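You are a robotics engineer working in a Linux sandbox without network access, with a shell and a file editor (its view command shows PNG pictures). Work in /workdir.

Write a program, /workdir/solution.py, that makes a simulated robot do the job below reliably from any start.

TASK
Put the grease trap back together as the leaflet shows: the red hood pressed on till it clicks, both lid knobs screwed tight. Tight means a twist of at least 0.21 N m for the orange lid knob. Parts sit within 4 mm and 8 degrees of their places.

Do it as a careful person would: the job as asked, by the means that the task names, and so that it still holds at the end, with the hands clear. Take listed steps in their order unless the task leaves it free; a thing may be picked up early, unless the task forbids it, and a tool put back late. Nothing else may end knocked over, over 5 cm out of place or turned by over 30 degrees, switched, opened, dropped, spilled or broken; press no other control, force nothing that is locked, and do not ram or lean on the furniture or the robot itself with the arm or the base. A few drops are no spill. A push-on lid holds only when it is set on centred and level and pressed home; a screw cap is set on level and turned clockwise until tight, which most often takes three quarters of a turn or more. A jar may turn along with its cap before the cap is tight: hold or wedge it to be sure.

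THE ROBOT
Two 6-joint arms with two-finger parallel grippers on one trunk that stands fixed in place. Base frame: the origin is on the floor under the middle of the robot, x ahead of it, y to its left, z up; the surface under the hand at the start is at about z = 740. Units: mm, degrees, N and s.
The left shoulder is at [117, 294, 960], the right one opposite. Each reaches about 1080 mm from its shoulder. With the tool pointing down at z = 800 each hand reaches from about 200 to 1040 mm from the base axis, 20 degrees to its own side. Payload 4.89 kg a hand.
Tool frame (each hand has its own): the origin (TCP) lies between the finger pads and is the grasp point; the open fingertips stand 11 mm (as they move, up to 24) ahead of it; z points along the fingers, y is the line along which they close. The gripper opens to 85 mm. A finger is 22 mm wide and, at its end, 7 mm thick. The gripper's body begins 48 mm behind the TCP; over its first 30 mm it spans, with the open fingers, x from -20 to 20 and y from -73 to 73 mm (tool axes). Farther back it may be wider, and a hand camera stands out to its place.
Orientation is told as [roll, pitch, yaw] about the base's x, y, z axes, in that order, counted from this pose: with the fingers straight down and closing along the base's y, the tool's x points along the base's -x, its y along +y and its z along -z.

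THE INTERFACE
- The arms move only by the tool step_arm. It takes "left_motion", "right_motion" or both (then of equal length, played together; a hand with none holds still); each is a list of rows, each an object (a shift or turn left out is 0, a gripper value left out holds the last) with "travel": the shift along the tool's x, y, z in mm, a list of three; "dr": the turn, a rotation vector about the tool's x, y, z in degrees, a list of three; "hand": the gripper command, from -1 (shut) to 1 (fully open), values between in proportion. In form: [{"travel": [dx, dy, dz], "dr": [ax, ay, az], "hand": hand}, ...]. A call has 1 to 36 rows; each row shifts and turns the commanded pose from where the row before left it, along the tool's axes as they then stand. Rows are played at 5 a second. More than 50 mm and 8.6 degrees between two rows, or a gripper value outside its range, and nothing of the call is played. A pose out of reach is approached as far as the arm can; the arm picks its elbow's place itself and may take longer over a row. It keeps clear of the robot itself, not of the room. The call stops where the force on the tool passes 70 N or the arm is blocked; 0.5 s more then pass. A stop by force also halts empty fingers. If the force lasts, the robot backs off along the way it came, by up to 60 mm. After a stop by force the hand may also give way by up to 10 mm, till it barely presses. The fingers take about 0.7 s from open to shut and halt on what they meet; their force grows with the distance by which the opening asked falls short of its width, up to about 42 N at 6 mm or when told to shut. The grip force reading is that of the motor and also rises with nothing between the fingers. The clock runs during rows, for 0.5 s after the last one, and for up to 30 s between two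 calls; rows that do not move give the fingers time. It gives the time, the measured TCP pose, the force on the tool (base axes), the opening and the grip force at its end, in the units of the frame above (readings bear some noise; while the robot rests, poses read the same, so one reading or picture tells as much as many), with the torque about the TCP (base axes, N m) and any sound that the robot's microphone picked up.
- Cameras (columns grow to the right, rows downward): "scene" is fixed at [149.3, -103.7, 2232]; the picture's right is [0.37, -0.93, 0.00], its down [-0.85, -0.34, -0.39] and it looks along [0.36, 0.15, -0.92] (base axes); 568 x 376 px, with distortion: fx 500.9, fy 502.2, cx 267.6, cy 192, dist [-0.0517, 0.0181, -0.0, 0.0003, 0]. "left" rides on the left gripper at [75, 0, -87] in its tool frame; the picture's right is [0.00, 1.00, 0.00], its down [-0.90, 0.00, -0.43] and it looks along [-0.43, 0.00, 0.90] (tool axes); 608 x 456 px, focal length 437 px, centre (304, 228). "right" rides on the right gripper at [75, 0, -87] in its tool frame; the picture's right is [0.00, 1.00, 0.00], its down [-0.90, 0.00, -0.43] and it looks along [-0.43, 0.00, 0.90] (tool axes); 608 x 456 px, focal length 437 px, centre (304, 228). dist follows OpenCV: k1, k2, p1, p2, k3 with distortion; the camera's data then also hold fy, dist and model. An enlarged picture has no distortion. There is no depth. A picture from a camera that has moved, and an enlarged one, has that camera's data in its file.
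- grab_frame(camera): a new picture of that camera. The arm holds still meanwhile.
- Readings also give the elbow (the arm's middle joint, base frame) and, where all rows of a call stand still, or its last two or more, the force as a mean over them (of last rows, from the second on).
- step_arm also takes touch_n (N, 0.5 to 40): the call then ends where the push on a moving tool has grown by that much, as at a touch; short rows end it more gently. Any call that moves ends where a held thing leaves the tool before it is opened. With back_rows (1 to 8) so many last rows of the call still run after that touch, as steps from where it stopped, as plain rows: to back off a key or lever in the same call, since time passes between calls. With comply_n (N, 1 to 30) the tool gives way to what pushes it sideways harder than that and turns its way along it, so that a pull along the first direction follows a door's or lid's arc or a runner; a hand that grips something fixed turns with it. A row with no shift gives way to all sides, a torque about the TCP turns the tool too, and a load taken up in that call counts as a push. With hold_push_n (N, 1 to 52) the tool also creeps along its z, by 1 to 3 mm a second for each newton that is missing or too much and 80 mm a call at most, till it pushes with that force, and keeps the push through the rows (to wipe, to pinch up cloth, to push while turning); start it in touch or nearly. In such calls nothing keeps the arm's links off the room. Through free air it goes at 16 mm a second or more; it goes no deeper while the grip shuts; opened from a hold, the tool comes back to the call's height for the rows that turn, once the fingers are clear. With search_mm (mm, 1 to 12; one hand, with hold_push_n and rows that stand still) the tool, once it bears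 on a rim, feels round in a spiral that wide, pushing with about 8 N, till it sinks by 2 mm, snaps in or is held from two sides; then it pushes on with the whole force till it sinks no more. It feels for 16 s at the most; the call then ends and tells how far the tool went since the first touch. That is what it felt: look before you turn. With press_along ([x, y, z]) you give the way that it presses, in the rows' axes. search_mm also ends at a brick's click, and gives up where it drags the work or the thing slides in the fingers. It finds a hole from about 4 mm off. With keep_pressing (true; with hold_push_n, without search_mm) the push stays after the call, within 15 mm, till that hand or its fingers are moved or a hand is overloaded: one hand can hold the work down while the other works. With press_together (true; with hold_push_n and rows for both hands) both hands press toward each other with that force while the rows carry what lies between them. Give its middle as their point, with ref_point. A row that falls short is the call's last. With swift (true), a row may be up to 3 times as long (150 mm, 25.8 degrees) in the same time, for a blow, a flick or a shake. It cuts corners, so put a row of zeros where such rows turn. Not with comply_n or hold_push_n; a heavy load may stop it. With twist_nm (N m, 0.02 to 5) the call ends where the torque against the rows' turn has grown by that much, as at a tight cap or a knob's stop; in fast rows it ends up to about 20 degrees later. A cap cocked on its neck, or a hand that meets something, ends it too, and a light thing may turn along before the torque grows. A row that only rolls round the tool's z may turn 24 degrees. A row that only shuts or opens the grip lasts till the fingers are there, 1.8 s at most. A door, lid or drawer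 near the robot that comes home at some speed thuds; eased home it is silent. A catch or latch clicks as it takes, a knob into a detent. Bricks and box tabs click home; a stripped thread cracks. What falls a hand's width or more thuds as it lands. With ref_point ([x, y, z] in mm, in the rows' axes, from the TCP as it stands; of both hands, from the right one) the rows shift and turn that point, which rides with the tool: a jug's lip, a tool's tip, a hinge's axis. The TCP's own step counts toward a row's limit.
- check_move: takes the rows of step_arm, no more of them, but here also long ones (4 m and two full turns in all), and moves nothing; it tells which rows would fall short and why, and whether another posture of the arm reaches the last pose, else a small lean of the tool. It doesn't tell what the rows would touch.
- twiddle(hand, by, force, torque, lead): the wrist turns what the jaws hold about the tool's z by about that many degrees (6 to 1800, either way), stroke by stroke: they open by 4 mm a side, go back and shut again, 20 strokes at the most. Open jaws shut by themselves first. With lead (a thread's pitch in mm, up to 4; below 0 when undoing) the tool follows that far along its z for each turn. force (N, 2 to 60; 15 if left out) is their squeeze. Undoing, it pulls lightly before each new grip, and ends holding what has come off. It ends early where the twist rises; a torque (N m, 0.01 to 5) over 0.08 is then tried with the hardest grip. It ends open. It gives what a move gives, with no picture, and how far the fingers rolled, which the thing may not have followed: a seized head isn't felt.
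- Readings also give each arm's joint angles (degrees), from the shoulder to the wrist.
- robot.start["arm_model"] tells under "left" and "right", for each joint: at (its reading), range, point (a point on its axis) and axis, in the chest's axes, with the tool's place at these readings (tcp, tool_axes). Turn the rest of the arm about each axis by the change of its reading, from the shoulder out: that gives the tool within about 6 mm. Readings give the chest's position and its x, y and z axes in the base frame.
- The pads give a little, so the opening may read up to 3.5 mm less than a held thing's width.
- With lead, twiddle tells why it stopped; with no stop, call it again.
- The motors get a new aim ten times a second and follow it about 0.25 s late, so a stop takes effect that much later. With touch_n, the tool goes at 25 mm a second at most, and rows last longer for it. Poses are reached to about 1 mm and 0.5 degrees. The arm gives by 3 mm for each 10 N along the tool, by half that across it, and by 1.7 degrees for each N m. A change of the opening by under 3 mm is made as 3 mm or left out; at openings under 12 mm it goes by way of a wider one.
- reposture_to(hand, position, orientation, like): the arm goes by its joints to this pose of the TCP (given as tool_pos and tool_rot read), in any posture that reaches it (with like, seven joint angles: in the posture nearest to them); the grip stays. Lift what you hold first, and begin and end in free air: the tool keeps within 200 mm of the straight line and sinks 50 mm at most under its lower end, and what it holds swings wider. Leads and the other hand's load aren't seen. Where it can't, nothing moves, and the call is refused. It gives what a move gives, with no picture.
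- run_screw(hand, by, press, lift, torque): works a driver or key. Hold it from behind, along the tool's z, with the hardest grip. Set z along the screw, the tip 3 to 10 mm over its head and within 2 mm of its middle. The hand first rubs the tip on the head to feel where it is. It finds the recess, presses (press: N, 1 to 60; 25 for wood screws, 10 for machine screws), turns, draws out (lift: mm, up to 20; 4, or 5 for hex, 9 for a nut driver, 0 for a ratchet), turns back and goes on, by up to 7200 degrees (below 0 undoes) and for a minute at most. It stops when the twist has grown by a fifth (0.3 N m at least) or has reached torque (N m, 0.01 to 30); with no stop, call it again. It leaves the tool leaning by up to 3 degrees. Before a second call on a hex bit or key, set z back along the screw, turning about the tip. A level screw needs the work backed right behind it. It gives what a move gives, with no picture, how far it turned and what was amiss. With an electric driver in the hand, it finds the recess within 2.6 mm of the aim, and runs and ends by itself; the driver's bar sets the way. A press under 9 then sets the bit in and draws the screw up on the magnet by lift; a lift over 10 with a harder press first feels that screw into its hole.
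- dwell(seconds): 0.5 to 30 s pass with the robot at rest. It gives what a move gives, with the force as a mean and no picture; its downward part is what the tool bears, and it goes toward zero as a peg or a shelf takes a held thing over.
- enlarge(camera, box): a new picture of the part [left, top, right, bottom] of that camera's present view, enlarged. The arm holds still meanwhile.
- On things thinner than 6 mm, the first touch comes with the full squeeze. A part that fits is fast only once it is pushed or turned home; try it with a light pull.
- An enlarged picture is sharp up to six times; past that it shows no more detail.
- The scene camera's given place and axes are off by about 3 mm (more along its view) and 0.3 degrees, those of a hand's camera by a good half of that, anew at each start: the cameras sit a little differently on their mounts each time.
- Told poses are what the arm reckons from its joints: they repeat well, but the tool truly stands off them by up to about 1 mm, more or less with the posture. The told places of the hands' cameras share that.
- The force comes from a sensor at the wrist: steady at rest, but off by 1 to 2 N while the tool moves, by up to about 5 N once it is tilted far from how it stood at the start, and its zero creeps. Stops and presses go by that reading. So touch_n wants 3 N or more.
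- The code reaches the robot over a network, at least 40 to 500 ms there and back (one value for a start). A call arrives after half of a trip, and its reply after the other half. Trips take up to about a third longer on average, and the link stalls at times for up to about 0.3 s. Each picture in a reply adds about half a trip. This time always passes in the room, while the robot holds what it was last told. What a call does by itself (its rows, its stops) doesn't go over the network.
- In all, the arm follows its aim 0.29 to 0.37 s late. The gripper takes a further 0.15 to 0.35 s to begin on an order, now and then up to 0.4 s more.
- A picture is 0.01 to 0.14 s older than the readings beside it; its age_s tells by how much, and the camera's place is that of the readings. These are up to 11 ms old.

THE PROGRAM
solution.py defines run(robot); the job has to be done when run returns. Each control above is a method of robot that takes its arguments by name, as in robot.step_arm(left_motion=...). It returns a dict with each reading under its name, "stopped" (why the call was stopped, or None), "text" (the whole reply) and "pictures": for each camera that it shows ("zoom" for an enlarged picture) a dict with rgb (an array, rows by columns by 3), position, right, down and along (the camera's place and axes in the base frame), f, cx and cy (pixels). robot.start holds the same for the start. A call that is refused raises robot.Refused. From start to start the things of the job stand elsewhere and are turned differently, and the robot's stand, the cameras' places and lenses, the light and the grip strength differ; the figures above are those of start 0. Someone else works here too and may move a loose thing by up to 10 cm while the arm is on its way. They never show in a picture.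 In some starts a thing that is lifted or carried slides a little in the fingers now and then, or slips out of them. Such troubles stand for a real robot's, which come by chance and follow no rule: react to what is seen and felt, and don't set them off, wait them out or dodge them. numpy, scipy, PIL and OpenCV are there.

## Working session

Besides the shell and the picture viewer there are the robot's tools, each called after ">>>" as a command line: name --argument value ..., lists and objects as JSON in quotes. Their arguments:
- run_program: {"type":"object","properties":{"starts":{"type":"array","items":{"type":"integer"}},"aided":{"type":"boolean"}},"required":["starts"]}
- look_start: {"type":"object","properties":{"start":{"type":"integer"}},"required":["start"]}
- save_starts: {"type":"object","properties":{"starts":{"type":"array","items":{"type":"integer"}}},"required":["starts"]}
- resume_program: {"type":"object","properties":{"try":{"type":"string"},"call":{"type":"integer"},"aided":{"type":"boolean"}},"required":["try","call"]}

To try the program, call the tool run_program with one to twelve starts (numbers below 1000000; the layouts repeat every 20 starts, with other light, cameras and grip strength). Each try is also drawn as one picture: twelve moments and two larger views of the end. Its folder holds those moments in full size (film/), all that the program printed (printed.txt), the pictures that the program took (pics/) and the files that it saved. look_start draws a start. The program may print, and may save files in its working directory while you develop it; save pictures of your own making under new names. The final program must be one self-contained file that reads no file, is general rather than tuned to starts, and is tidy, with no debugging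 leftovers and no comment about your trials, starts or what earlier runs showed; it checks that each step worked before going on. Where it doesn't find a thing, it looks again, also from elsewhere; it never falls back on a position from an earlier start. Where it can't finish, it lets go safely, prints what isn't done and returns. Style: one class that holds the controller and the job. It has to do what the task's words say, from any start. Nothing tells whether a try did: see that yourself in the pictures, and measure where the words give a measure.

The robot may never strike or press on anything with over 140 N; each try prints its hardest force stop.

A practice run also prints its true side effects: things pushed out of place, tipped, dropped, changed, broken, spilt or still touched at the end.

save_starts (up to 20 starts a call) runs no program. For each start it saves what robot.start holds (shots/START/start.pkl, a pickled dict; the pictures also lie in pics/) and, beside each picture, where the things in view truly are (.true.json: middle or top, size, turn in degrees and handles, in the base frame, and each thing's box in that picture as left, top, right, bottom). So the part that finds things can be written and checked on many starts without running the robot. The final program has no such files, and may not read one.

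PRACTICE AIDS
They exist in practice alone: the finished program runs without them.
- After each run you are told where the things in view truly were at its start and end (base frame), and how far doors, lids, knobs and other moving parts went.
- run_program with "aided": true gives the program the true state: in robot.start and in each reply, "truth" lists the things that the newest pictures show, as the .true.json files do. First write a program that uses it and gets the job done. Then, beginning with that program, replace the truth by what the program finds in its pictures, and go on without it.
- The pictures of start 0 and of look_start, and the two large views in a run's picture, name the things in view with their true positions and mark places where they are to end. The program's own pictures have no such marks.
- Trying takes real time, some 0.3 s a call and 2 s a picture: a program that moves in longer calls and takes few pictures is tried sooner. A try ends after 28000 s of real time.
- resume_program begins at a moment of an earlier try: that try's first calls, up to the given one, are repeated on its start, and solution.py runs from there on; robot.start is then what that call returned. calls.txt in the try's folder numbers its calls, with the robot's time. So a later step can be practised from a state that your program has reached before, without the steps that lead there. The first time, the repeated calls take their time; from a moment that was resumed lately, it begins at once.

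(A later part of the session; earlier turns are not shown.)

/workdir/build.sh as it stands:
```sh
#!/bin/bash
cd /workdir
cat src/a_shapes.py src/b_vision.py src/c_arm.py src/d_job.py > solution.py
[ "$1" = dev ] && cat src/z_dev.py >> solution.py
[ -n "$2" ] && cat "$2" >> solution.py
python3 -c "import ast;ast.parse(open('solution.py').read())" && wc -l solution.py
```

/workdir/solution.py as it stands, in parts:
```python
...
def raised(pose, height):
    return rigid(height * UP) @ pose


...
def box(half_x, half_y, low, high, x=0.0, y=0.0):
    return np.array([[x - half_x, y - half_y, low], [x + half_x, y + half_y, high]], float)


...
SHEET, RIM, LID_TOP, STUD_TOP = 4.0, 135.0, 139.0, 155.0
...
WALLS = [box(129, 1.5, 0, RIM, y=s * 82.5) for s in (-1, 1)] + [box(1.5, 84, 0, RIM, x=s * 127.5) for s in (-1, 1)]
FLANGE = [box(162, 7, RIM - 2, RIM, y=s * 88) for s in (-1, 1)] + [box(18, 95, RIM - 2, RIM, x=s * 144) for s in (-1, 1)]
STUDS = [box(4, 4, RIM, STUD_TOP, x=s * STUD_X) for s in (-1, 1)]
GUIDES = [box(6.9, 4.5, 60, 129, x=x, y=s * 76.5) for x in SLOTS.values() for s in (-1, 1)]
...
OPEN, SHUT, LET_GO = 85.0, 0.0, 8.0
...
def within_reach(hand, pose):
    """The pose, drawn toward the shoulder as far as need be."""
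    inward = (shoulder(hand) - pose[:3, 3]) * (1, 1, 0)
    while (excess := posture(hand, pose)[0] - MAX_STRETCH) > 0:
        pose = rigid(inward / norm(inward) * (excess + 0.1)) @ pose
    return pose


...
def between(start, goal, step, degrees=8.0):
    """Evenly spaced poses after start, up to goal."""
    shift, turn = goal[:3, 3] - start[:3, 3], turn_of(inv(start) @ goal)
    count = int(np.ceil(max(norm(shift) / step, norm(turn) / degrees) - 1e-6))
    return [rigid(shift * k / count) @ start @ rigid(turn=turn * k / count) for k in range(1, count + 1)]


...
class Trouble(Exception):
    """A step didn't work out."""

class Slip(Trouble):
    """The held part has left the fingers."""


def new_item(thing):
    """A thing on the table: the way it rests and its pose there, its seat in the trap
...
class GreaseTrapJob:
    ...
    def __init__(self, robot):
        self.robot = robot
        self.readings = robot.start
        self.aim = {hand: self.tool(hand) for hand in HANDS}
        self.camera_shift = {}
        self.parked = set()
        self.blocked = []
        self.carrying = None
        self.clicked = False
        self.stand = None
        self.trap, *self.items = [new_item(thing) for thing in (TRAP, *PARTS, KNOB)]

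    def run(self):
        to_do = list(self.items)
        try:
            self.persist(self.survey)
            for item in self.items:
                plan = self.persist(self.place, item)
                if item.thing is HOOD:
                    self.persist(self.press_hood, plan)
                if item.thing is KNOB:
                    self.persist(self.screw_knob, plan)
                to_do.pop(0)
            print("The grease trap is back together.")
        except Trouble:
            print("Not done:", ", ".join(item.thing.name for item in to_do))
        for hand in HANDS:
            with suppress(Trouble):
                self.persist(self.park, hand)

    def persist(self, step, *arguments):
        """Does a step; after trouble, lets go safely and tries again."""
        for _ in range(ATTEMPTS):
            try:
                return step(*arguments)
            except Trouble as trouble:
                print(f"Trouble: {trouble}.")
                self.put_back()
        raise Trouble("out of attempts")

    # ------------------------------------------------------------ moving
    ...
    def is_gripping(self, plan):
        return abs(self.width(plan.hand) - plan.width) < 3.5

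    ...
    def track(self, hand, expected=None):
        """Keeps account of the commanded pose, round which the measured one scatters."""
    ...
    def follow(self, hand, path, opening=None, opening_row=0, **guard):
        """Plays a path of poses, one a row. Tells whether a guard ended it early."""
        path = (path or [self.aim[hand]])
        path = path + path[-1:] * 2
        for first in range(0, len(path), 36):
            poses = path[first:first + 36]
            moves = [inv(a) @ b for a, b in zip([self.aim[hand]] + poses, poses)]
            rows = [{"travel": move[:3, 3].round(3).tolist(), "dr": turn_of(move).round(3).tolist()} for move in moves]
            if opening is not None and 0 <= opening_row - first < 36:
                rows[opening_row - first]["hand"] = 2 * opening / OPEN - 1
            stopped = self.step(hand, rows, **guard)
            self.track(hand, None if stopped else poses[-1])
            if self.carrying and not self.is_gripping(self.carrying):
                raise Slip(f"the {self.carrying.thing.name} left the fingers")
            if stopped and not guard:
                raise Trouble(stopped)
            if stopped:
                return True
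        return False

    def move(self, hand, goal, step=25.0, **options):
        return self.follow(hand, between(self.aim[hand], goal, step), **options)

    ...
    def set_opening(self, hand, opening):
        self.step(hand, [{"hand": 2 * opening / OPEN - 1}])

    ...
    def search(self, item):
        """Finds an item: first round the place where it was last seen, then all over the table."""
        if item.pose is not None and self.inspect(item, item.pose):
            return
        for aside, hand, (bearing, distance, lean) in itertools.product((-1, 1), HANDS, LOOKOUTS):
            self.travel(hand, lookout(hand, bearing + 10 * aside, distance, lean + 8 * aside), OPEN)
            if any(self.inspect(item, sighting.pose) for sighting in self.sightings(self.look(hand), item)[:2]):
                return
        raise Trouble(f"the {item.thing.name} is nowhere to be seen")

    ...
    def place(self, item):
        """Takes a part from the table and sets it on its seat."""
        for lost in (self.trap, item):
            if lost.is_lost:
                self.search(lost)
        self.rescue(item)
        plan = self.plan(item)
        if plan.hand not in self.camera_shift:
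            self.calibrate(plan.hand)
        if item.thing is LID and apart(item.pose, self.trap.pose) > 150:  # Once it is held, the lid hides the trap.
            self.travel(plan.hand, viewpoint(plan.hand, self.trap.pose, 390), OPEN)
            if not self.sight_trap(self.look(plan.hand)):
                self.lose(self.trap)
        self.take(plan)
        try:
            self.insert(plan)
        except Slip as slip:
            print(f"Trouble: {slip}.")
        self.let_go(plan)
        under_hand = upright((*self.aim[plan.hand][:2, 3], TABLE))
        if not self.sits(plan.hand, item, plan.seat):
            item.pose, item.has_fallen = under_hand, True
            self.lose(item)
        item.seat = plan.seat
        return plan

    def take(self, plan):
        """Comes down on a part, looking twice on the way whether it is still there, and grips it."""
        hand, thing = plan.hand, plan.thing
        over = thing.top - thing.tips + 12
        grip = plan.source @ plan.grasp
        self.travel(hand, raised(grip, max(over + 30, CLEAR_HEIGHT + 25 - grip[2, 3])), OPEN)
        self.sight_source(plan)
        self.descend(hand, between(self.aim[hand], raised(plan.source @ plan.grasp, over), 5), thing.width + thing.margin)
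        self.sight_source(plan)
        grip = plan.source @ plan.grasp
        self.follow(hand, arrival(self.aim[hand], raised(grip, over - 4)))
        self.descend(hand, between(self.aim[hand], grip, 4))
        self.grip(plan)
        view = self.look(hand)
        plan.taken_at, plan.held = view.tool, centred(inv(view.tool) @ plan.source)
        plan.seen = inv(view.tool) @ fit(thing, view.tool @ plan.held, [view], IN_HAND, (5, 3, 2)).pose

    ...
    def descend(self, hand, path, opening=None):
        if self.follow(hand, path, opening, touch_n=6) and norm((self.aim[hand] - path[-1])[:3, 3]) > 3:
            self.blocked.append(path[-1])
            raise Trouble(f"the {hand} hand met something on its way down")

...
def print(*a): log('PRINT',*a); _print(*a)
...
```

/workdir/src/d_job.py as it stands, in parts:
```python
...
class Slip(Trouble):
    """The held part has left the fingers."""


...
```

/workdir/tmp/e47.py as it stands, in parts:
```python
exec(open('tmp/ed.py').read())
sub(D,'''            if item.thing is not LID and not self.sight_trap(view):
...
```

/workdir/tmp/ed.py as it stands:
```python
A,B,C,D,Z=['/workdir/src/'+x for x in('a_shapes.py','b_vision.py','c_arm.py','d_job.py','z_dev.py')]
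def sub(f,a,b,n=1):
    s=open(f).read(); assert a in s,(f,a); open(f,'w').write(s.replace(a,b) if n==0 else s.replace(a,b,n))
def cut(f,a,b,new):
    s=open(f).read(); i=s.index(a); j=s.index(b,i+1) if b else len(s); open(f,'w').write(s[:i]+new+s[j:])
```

```bash
cd /workdir; sed -n '/^PLAN lid knob right lean 18/,$p' runs/043_start56/log.txt | cut -c1-170 | awk 'NR<45 || NR%14==0' | head -70; grep -h "TIGHT\|^PLAN lid knob" runs/043*/log.txt | paste - - | cut -c1-130
```

```text
PLAN lid knob right lean 18 cost 8.1 yaws -10 42
   #263 605.3 r 12 {} [640.5, -388.7, 954.4] [-0.1, -18.2, -10.0] F [-0.3, -0.3, -1.1] [0.06, -0.06, 0.02] w 85.2
   view 80  right
   cand lid knob [(1.0, [], 649.3, -384.1, 739.7, -10.0)]
   #265 613.1 r 35 {'touch_n': 6} [645.0, -383.0, 795.3] [-0.1, -18.2, -10.0] F [-0.5, -0.6, -0.4] [0.11, -0.07, 0.04] w 56.1
   view 81  right
   cand lid knob [(0.99, [], 649.9, -384.6, 739.3, -10.0)]
   #267 614.9 r 5 {} [643.5, -383.0, 790.2] [0.0, -18.0, -9.7] F [-0.4, -0.8, -0.5] [0.13, -0.06, 0.05] w 56.1
   #268 617.2 r 8 {'touch_n': 6} [643.7, -383.0, 769.8] [0.0, -18.0, -9.7] F [-0.2, -0.7, -0.7] [0.1, -0.05, 0.05] w 56.1
   #269 618.6 r 1 {} [643.7, -383.1, 769.7] [0.0, -18.0, -9.9] F [-0.8, -0.8, -1.1] [0.12, -0.13, 0.06] w 31.9
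   view 82  right
   #271 624.4 r 25 {} [772.8, 206.1, 1011.8] [0.0, -18.0, 41.9] F [-0.2, -0.5, -0.5] [0.11, -0.03, 0.01] w 31.9
   view 83  right
inhand lid knob 0.9 slid 0.0 believed [777.6 210.5 981.3] None
trap 1.0 [768.4  75.3 739.1] -97.9 change [-0.65, -0.2, -0.11, 0.0, -0.0, 0.03]
   #273 626.9 r 8 {} [784.8, 215.0, 934.3] [0.3, -18.1, 42.2] F [-0.3, -0.5, -0.8] [0.13, -0.05, 0.03] w 31.9
   #274 630.7 r 24 {'touch_n': 4} [784.5, 215.4, 913.9] [0.3, -18.0, 42.3] F [-0.1, -0.4, 0.0] [0.09, -0.05, 0.05] w 31.9 stopped in row 16 (right hand): the force on the
inserted lid knob 0.8 off [ 0.1 -0.3]
   #275 631.8 r 1 {} [784.5, 215.4, 913.9] [0.3, -18.0, 42.3] F [-0.1, -0.5, -0.5] [0.11, -0.04, 0.05] w 40.0
   #276 633.6 r 5 {} [784.4, 215.4, 937.2] [0.3, -18.0, 42.3] F [-0.3, -0.2, -0.2] [0.07, -0.07, 0.01] w 40.0
   #277 635.9 r 5 {} [770.2, 203.9, 1020.1] [-0.4, -18.1, 42.5] F [0.3, 0.3, -0.6] [0.01, 0.03, 0.02] w 85.2
   view 84  right
trap 0.94 [768.4  75.3 739. ] -97.82 change [-0.75, -0.68, -0.04, 0.0, -0.0, 0.08]
sits lid knob True looks 1 None
   #279 637.8 r 5 {} [786.2, 214.5, 938.5] [-0.1, -17.7, 57.9] F [-0.2, -0.4, 0.1] [0.09, -0.04, 0.03] w 39.7
   #280 640.3 r 9 {'touch_n': 6} [786.0, 214.5, 913.3] [-0.1, -17.7, 57.9] F [0.1, 0.1, 0.4] [0.01, 0.01, 0.03] w 39.7
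   #281 641.6 r 1 {} [785.9, 214.5, 913.5] [0.0, -17.7, 57.8] F [-0.1, 0.5, 0.4] [0.0, 0.03, 0.01] w 31.3
   #282 643.4 r 6 {'twist_nm': 0.1} [783.7, 216.8, 913.3] [0.2, -18.0, 26.1] F [-0.3, -0.4, 0.1] [0.22, -0.01, 0.04] w 31.3
   twist 0.04
   #283 644.7 r 1 {} [783.7, 216.8, 913.3] [0.2, -18.0, 26.1] F [-0.6, -0.9, 0.0] [0.15, -0.08, 0.04] w 40.3
   twist 0.04
   #284 646.9 r 8 {} [785.6, 214.4, 913.4] [-0.3, -18.0, 58.0] F [-0.3, 0.2, -0.1] [0.0, -0.05, 0.01] w 40.3
   #285 648.2 r 1 {} [785.6, 214.5, 913.5] [-0.2, -18.0, 58.0] F [-0.2, 0.5, 0.1] [0.03, -0.02, 0.01] w 31.6
   #286 650.9 r 6 {'twist_nm': 0.1} [783.3, 217.1, 913.2] [-0.3, -18.1, 26.2] F [1.9, 0.2, 0.3] [0.12, -0.14, 0.03] w 31.3
   twist 0.03
   #287 652.1 r 1 {} [783.4, 217.0, 913.2] [0.1, -17.8, 26.1] F [-0.1, -0.7, -0.2] [0.14, -0.03, 0.04] w 40.3
   twist 0.04
   #288 654.4 r 8 {} [785.3, 214.9, 913.6] [-0.1, -18.1, 58.2] F [-0.1, 0.0, -0.1] [0.03, -0.02, 0.01] w 40.3
   #289 655.9 r 1 {} [785.5, 214.8, 913.8] [-0.1, -18.1, 58.2] F [0.3, -0.7, 0.3] [0.04, -0.12, -0.02] w 31.6
   #290 657.7 r 6 {'twist_nm': 0.1} [783.6, 217.0, 913.8] [0.0, -18.2, 26.1] F [2.3, -0.6, 1.8] [0.05, -0.22, 0.07] w 31.6
   twist 0.08
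   #291 659.0 r 1 {} [783.2, 217.0, 913.2] [0.0, -18.2, 26.1] F [-1.1, -0.6, -0.8] [0.13, -0.19, 0.03] w 40.3
   twist 0.03
   #292 661.2 r 8 {} [785.0, 214.6, 912.6] [0.3, -17.8, 58.4] F [-0.3, -0.1, 0.1] [0.03, -0.04, 0.01] w 40.3
   #300 674.8 r 8 {} [785.8, 214.2, 912.4] [0.1, -17.9, 58.1] F [-0.4, -0.2, -0.4] [0.06, -0.07, 0.0] w 40.9
   #310 692.2 r 6 {'twist_nm': 0.1} [783.0, 216.7, 912.5] [0.0, -18.2, 26.4] F [-0.4, 0.5, -0.8] [0.15, -0.02, 0.04] w 31.9
   #319 707.6 r 1 {} [783.4, 216.9, 912.6] [-0.1, -18.1, 26.3] F [-0.4, -0.6, -0.4] [0.12, -0.07, 0.02] w 40.9
   #328 724.0 r 8 {} [785.0, 214.4, 911.3] [-0.2, -17.9, 58.0] F [-0.2, -0.2, -0.9] [0.09, -0.06, 0.01] w 40.3
   #338 741.5 r 6 {'twist_nm': 0.1} [782.9, 216.8, 911.8] [0.0, -18.1, 26.2] F [-0.8, 0.7, -0.7] [0.15, 0.02, 0.06] w 30.7
   #347 757.5 r 1 {} [782.9, 216.5, 911.6] [0.2, -18.2, 26.3] F [-0.1, -0.9, -0.4] [0.16, -0.03, 0.03] w 40.0
   #356 773.7 r 8 {} [785.8, 214.3, 911.3] [0.0, -17.9, 58.2] F [-0.1, 0.1, -0.2] [0.02, 0.0, 0.01] w 40.3
   #366 791.0 r 6 {'twist_nm': 0.1} [782.7, 216.8, 910.8] [0.0, -17.8, 26.3] F [0.0, -0.4, -0.7] [0.1, -0.01, 0.04] w 31.9
   #375 806.1 r 1 {} [783.5, 216.9, 910.6] [0.3, -18.1, 26.1] F [-0.1, -0.3, 0.0] [0.08, 0.0, 0.01] w 40.0
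   #384 823.3 r 8 {} [785.4, 214.0, 910.9] [0.0, -18.0, 58.3] F [0.2, 0.5, -0.1] [-0.04, 0.04, 0.01] w 40.9
   #394 840.7 r 6 {'twist_nm': 0.1} [783.1, 216.8, 910.3] [0.2, -18.0, 26.1] F [-1.1, 0.6, -0.3] [0.16, -0.05, 0.03] w 31.3
   #403 855.5 r 1 {} [783.2, 216.9, 910.3] [-0.1, -18.0, 26.2] F [-0.1, -0.5, -0.4] [0.09, -0.03, 0.02] w 40.0
   #412 872.2 r 8 {} [785.5, 214.7, 909.0] [0.2, -18.1, 58.2] F [-0.2, 0.8, 0.1] [-0.09, -0.02, -0.02] w 40.3
   #422 891.7 r 6 {'twist_nm': 0.1} [782.6, 216.8, 910.0] [-0.2, -18.0, 26.2] F [-0.9, 1.4, -0.1] [0.09, -0.01, 0.02] w 31.6
   #431 907.3 r 1 {} [782.9, 216.8, 909.5] [0.0, -18.1, 26.2] F [0.2, -0.4, -0.5] [0.11, 0.01, 0.03] w 40.9
   #440 924.3 r 8 {} [785.9, 214.7, 909.0] [-0.2, -17.9, 58.1] F [-0.5, -0.1, -0.4] [0.05, -0.07, 0.0] w 40.0
   #450 942.1 r 6 {'twist_nm': 0.1} [783.5, 217.1, 908.5] [-0.1, -18.1, 26.3] F [2.1, 2.2, -0.7] [-0.15, -0.21, 0.02] w 31.6
   #459 957.3 r 1 {} [783.1, 216.7, 908.7] [0.2, -18.1, 26.1] F [-0.1, -0.7, -0.6] [0.12, -0.02, 0.04] w 40.3
   twist 0.42
PLAN lid knob left lean 0 cost 2.2 yaws 0 -33	TIGHT 0.5 after opening -0.0 time 620.3
PLAN lid knob right lean 12 cost 6.6 yaws -10 27	TIGHT 0.42 after opening -0.03 time 877.0
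PLAN lid knob left lean 0 cost 1.7 yaws 40 -18	TIGHT 0.46 after opening -0.02 time 626.0
PLAN lid knob right lean 0 cost 2.7 yaws -10 42	TIGHT 0.41 after opening -0.02 time 858.8
PLAN lid knob left lean 0 cost 2.2 yaws 30 -9	TIGHT 0.45 after opening -0.02 time 551.8
PLAN lid knob right lean 0 cost 2.2 yaws 0 11	PLAN lid knob right lean 0 cost 1.7 yaws -10 11
TIGHT 0.46 after opening -0.01 time 745.0	PLAN lid knob left lean 0 cost 2.2 yaws 10 -6
PLAN lid knob left lean 0 cost 1.7 yaws 20 -5	TIGHT 0.38 after opening -0.01 time 628.7
PLAN lid knob right lean 0 cost 2.2 yaws -20 15	TIGHT 0.51 after opening 0.02 time 817.7
PLAN lid knob right lean 0 cost 2.0 yaws 50 11	TIGHT 0.4 after opening 0.0 time 607.3
PLAN lid knob right lean 0 cost 1.7 yaws -20 30	TIGHT 0.4 after opening -0.0 time 780.9
PLAN lid knob left lean 0 cost 2.2 yaws 20 -31	TIGHT 0.4 after opening 0.01 time 559.2
PLAN lid knob right lean 0 cost 2.2 yaws -20 39	TIGHT 0.41 after opening 0.01 time 740.8
PLAN lid knob left lean 0 cost 1.9 yaws -10 12	TIGHT 0.39 after opening -0.0 time 502.9
PLAN lid knob left lean 0 cost 1.7 yaws 90 42	TIGHT 0.47 after opening -0.01 time 673.7
PLAN lid knob right lean 0 cost 1.7 yaws -20 23	TIGHT 0.4 after opening 0.01 time 556.7
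PLAN lid knob left lean 0 cost 2.2 yaws 0 -7	TIGHT 0.47 after opening -0.01 time 737.8
PLAN lid knob left lean 0 cost 1.7 yaws 20 -3	TIGHT 0.47 after opening -0.02 time 533.9
PLAN lid knob right lean 0 cost 2.7 yaws -10 17	TIGHT 0.53 after opening -0.0 time 740.5
PLAN lid knob right lean 0 cost 1.7 yaws 30 12	TIGHT 0.46 after opening 0.03 time 601.8
PLAN lid knob right lean 18 cost 8.1 yaws -10 42	TIGHT 0.42 after opening 0.03 time 974.3
PLAN lid knob left lean 0 cost 2.2 yaws 10 -25	TIGHT 0.38 after opening 0.01 time 642.0
PLAN lid knob right lean 0 cost 3.7 yaws -20 25	TIGHT 0.4 after opening -0.02 time 846.3
PLAN lid knob left lean 0 cost 2.2 yaws 0 -33	PLAN lid knob left lean 0 cost 2.2 yaws 0 -33
```

```bash
cd /workdir; for r in runs/01[789]_* runs/02[0-3]_* runs/038_* runs/043_*; do n=$(grep -c "left the fingers" $r/printed.txt 2>/dev/null); [ "$n" != 0 ] && echo "$r: $(grep "left the fingers" $r/printed.txt | sed 's/Trouble: the //; s/ left the fingers.//' | tr '\n' ',') => $(tail -1 $r/printed.txt | cut -c1-70)"; done; ls -d runs/01[789]_* runs/02[0-3]_* runs/038_* runs/043_* | wc -l; grep -h "^FELL" runs/023*/log.txt runs/038*/log.txt runs/043*/log.txt | cut -c1-140; df -h . | tail -1
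```

```text
runs/018_start9: basket, => Not done: basket, lid, lid knob, lid knob
runs/019_start19: lid, => The grease trap is back together.
runs/023_start26: blue baffle, => Not done: blue baffle, yellow weir plate, basket, lid, lid knob, lid k
runs/023_start27: standpipe, => Not done: standpipe, hood, blue baffle, yellow weir plate, basket, lid
runs/023_start29: hood, => The grease trap is back together.
runs/038_start27: basket, => Not done: basket, lid, lid knob, lid knob
runs/038_start39: blue baffle,basket, => Not done: basket, lid, lid knob, lid knob
runs/038_start46: hood,yellow weir plate,basket,lid knob, => Not done: lid knob
runs/043_start48: blue baffle,yellow weir plate, => The grease trap is back together.
runs/043_start50: lid knob, => The grease trap is back together.
runs/043_start56: standpipe,basket, => The grease trap is back together.
runs/043_start57: basket, => The grease trap is back together.
runs/043_start58: lid, => Not done: lid knob, lid knob
68
FELL blue baffle from [845.9 222.1 880.5] tool [796.4 -26.9 896.4] ([796.0, -29.0, 807.0], 157.0, 0, [744.0, 871.0])
FELL standpipe from [620.3 590.9 794.1] tool [ 697.8  123.3 1007.1] ([684.0, 194.0, 773.0], -45.0, 0, [744.0, 802.0])
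FELL hood from [543.1   4.7 763.1] tool [635.5 -20.6 982. ] ([555.0, 27.0, 753.0], -96.0, 0, [740.0, 766.0])
FELL basket call 126 from [791.5 610.7 739.9] tool [ 791.3  610.3 1034.5] in trap [-434.2  161.6  294.3]
FELL blue baffle call 88 from [782.1 346.1 745.6] tool [782.4 346.  985.1] in trap [-252.2   56.4  244.7]
FELL basket call 145 from [825.1 513.3 740.2] tool [825.2 513.5 985.3] in trap [-423.    82.1  244.6]
FELL hood call 64 from [660.  358.2 739.8] tool [678.6 315.1 961.5] in trap [-193.7  272.1  221.8]
FELL yellow weir plate call 122 from [848.7 271.5 745.7] tool [849.5 271.  962.7] in trap [-19.2 297.2 222.6]
FELL basket call 160 from [951.1 364.5 740.1] tool [ 946.6  364.7 1009. ] in trap [ 34.1 421.3 268.9]
FELL lid knob call 289 from [ 869.2 -549.3  739.3] tool [ 878.5 -256.6  987.8] in trap [ 211.2 -178.7  248.2]
FELL blue baffle call 84 from [721.  326.5 745.7] tool [721.3 327.2 998.9] in trap [ 58.9 232.8 258.7]
FELL yellow weir plate call 124 from [722.5 376.1 745.8] tool [722.7 376.  967.6] in trap [ 54.  281.4 227.3]
FELL lid knob call 166 from [652.7 422.  739.5] tool [652.9 421.1 924.3] in trap [-389.7 -137.1  184.2]
FELL standpipe call 52 from [602.4 415.6 739.8] tool [649.2 283.7 992.3] in trap [-191.1 -146.8  252.4]
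FELL basket call 147 from [875.4 526.7 740.3] tool [876.5 526.2 980.3] in trap [-462.7   44.7  239.6]
FELL basket call 120 from [703.3 464.3 740. ] tool [703.5 464.1 981. ] in trap [ -7.3 433.2 241.2]
FELL lid call 152 from [ 733.6 -283.9  739.4] tool [ 733.9 -274.9  974. ] in trap [ -71.1 -250.2  234.2]
/dev/vda        252G  7.0G   75G   9% /
```

```bash
cd /workdir; grep -B4 -A8 "^FELL standpipe" runs/023_start27/log.txt | cut -c1-150; grep -A3 "^FELL lid call" runs/043_start58/log.txt | cut -c1-60; sed -i "s/^S=\[/S=[('023_start27',48,21,0),('043_start58',154,54,5),/" tmp/mk_resume.py; python3 tmp/mk_resume.py | cut -c1-200
```

```text
   view 21  left
   #48 114.4 l 23 {} [697.8, 123.3, 1007.1] [0.2, 0.1, -70.1] F [-0.3, 0.8, 0.2] [-0.12, -0.05, -0.01] w 0.0 heard: thud stopped in row 20 (left hand)
PRINT Trouble: the standpipe left the fingers.
   #49 116.1 r 0 {'seconds': 1} [413.3, -716.0, 1120.5] [0.1, 0.2, -40.0] F [0.1, 0.0, 0.1] [-0.01, 0.02, 0.0] w 85.1
FELL standpipe from [620.3 590.9 794.1] tool [ 697.8  123.3 1007.1] ([684.0, 194.0, 773.0], -45.0, 0, [744.0, 802.0])
   #51 118.0 l 1 {} [697.8, 123.4, 1007.1] [0.2, 0.1, -70.1] F [0.0, 0.3, -0.2] [-0.04, 0.01, 0.0] w 47.7
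   #52 120.0 l 6 {} [697.2, 123.3, 1043.0] [0.2, 0.1, -70.1] F [0.2, 0.5, -0.1] [-0.06, 0.03, -0.02] w 47.7
PLAN standpipe left lean 0 cost 0.5 yaws 30 -82
   #53 124.5 l 16 {} [619.1, 590.0, 955.0] [0.2, 0.1, 30.0] F [1.2, -1.0, 0.2] [0.15, 0.17, 0.0] w 85.1
   view 22  left
   cand standpipe []
PRINT Trouble: the standpipe is not where it was.
SEARCH standpipe
FELL lid call 152 from [ 733.6 -283.9  739.4] tool [ 733.9 -
   #153 348.8 r 1 {} [733.8, -274.1, 974.3] [0.3, -0.1, 1.1]
   #154 350.5 r 5 {} [733.5, -274.5, 1002.2] [0.3, -0.1, 1.1
   #155 353.2 r 10 {} [730.9, -15.8, 1019.2] [0.0, 0.0, 1.0]
{114.4: ('/workdir/runs/023_start27/v021.pkl', 0), 350.5: ('/workdir/runs/043_start58/v054.pkl', 5), 315.0: ('/workdir/runs/038_start27/v045.pkl', 4), 365.3: ('/workdir/runs/038_start39/v052.pkl', 4),
```

```bash
cd /workdir; ./build.sh dev tmp/x_resume.py
```

```text
1389 solution.py
```

>>> resume_program --try "023_start27" --call 48 --aided true

```text
start 27: the program ran to its end; ended at 184 s after 29 calls; force stops 0; side effects: none; picture: runs/044_start27/film.png
truly, at the start (base frame, mm): steel grease trap middle [694.0, 157.0, 817.0], turned -82.0 degrees; yellow weir plate middle [789.0, 446.0, 800.0], turned -69.0 degrees; blue baffle middle [807.0, 400.0, 809.0], turned -69.0 degrees; green strainer basket middle [792.0, 611.0, 792.0], turned -5.0 degrees; white standpipe middle [620.0, 590.0, 769.0], turned 32.0 degrees; grey trap lid middle [672.0, -170.0, 759.0], turned -8.0 degrees; red pipe hood middle [584.0, 420.0, 753.0], turned -134.0 degrees; orange lid knob middle [622.0, 508.0, 748.0], turned 60.0 degrees; orange lid knob middle [577.0, -334.0, 748.0], turned 16.0 degrees; baffle stand middle [798.0, 423.0, 756.0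], turned -69.0 degrees
truly, at the end (base frame, mm): steel grease trap middle [694.0, 157.0, 817.0], turned -82.0 degrees; yellow weir plate middle [789.0, 446.0, 800.0], turned -69.0 degrees; blue baffle middle [807.0, 400.0, 809.0], turned -69.0 degrees; green strainer basket middle [792.0, 611.0, 792.0], turned -5.0 degrees; white standpipe middle [707.0, 68.0, 813.0], turned -137.0 degrees; grey trap lid middle [672.0, -170.0, 759.0], turned -8.0 degrees; red pipe hood middle [584.0, 420.0, 753.0], turned -134.0 degrees; orange lid knob middle [622.0, 508.0, 748.0], turned 60.0 degrees; orange lid knob middle [577.0, -334.0, 748.0], turned 16.0 degrees; leaflet middle [1024.0, 93.0, 873.0], turned -88.0 degrees
```

>>> resume_program --try "043_start58" --call 154 --aided true

```text
start 58: the program ran to its end; ended at 382 s after 17 calls; force stops 0; side effects: trap lid is still touched; picture: runs/045_start58/film.png
truly, at the start (base frame, mm): steel grease trap middle [731.0, -15.0, 817.0], turned 17.0 degrees; yellow weir plate middle [779.0, 319.0, 800.0], turned -95.0 degrees; blue baffle middle [774.0, 269.0, 809.0], turned -95.0 degrees; green strainer basket middle [849.0, 474.0, 792.0], turned -92.0 degrees; white standpipe middle [557.0, 214.0, 769.0], turned 179.0 degrees; grey trap lid middle [734.0, -285.0, 759.0], turned 1.0 degrees; red pipe hood middle [741.0, 178.0, 753.0], turned 73.0 degrees; orange lid knob middle [664.0, 199.0, 748.0], turned 140.0 degrees; orange lid knob middle [805.0, -450.0, 748.0], turned 164.0 degrees; baffle stand middle [776.0, 294.0, 756.0], turned -95.0 degrees
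truly, at the end (base frame, mm): steel grease trap middle [731.0, -15.0, 817.0], turned 17.0 degrees; yellow weir plate middle [699.0, -25.0, 798.0], turned -163.0 degrees; blue baffle middle [775.0, 0.0, 807.0], turned -163.0 degrees; green strainer basket middle [651.0, -39.0, 814.0], turned -163.0 degrees; white standpipe middle [817.0, 11.0, 813.0], turned -154.0 degrees; grey trap lid middle [735.0, -283.0, 819.0], turned 0.0 degrees; red pipe hood middle [817.0, 11.0, 845.0], turned 90.0 degrees; orange lid knob middle [664.0, 199.0, 748.0], turned 140.0 degrees; orange lid knob middle [805.0, -450.0, 748.0], turned 164.0 degrees; leaflet middle [1043.0, -100.0, 873.0], turned -95.0 degrees; red clip middle [650.0, 625.0, 752.0], turned -90.0 degrees
```

```bash
cd /workdir; grep -h "^TIGHT" runs/0*/log.txt | awk '{print $2}' | sort -n | uniq -c | tr '\n' ';'; grep -ho "heard: [a-z ,]*" runs/0*/log.txt | sed 's/ stopped.*//' | sort | uniq -c; grep -h "heard: .*snap" runs/04*/log.txt runs/038*/log.txt | grep -o "{.*}" | sort | uniq -c
```

```text
      1 0.26;      8 0.38;      9 0.39;     16 0.4;     15 0.41;      6 0.42;     10 0.43;      4 0.44;      9 0.45;      4 0.46;      5 0.47;      6 0.48;      1 0.49;      4 0.5;      3 0.51;      2 0.53;      1 0.54;      1 0.56;     64 heard: snap
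     42 heard: thud
      1 heard: thud, thud
      1 heard: thud, thud, thud
     24 {'hold_push_n': 28}
```

```bash
cd /workdir
cat > tmp/e48.py <<'E'
exec(open('tmp/ed.py').read())
sub(D,'''class Slip(Trouble):
    """The held part has left the fingers."""


''','')
sub(D,'raise Slip(f"the','raise Trouble(f"the')
sub(D,'''        except Slip as slip:
            print(f"Trouble: {slip}.")
''','''        except Trouble as trouble:
            if self.is_gripping(plan):
                raise
            print(f"Trouble: {trouble}.")
''')
sub(D,'''            for item in self.items:
                plan = self.persist(self.place, item)
''','''            for item in self.items:
                self.clicked = False
                plan = self.persist(self.place, item)
''')
sub(D,'''        path = (path or [self.aim[hand]])
        path = path + path[-1:] * 2
''','''        path = path + (path[-1:] or [self.aim[hand]]) * 2
''')
sub(A,'''FLANGE = [box(162, 7, RIM - 2, RIM, y=s * 88) for s in (-1, 1)] + [box(18, 95, RIM - 2, RIM, x=s * 144) for s in (-1, 1)]
''','''FLANGE = [solid for s in (-1, 1)
          for solid in (box(162, 7, RIM - 2, RIM, y=s * 88), box(18, 95, RIM - 2, RIM, x=s * 144))]
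''')
sub(D,'''        self.descend(hand, between(self.aim[hand], raised(plan.source @ plan.grasp, over), 5), thing.width + thing.margin)
''','''        grip = plan.source @ plan.grasp
        self.descend(hand, between(self.aim[hand], raised(grip, over), 5), thing.width + thing.margin)
''')
sub(D,'''        self.carrying = None
        self.set_opening(plan.hand, plan.width + LET_GO)
        self.track(plan.hand)
        self.move(plan.hand, within_reach(plan.hand, raised(self.aim[plan.hand], plan.thing.top - plan.thing.tips + 10)), 10)
''','''        hand, self.carrying = plan.hand, None
        self.set_opening(hand, plan.width + LET_GO)
        self.track(hand)
        self.move(hand, within_reach(hand, raised(self.aim[hand], plan.thing.top - plan.thing.tips + 10)), 10)
''')
E
python3 tmp/e48.py; ./build.sh; awk 'length>120{print FILENAME": "FNR": "length}' solution.py; python3 -m pyflakes solution.py 2>&1 | head; python3 - <<'E'
import ast,re
s=open('/workdir/solution.py').read(); t=ast.parse(s)
names=set()
for n in ast.walk(t):
    if isinstance(n,(ast.FunctionDef,ast.ClassDef)): names.add(n.name)
for n in t.body:
    if isinstance(n,ast.Assign):
        for x in ast.walk(n.targets[0]):
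            if isinstance(x,ast.Name): names.add(x.id)
print([n for n in names if len(re.findall(r'\b'+n+r'\b',s))<2])
E
./build.sh dev
```

```text
1286 solution.py
python3.13: No module named pyflakes
['__init__']
1371 solution.py
```

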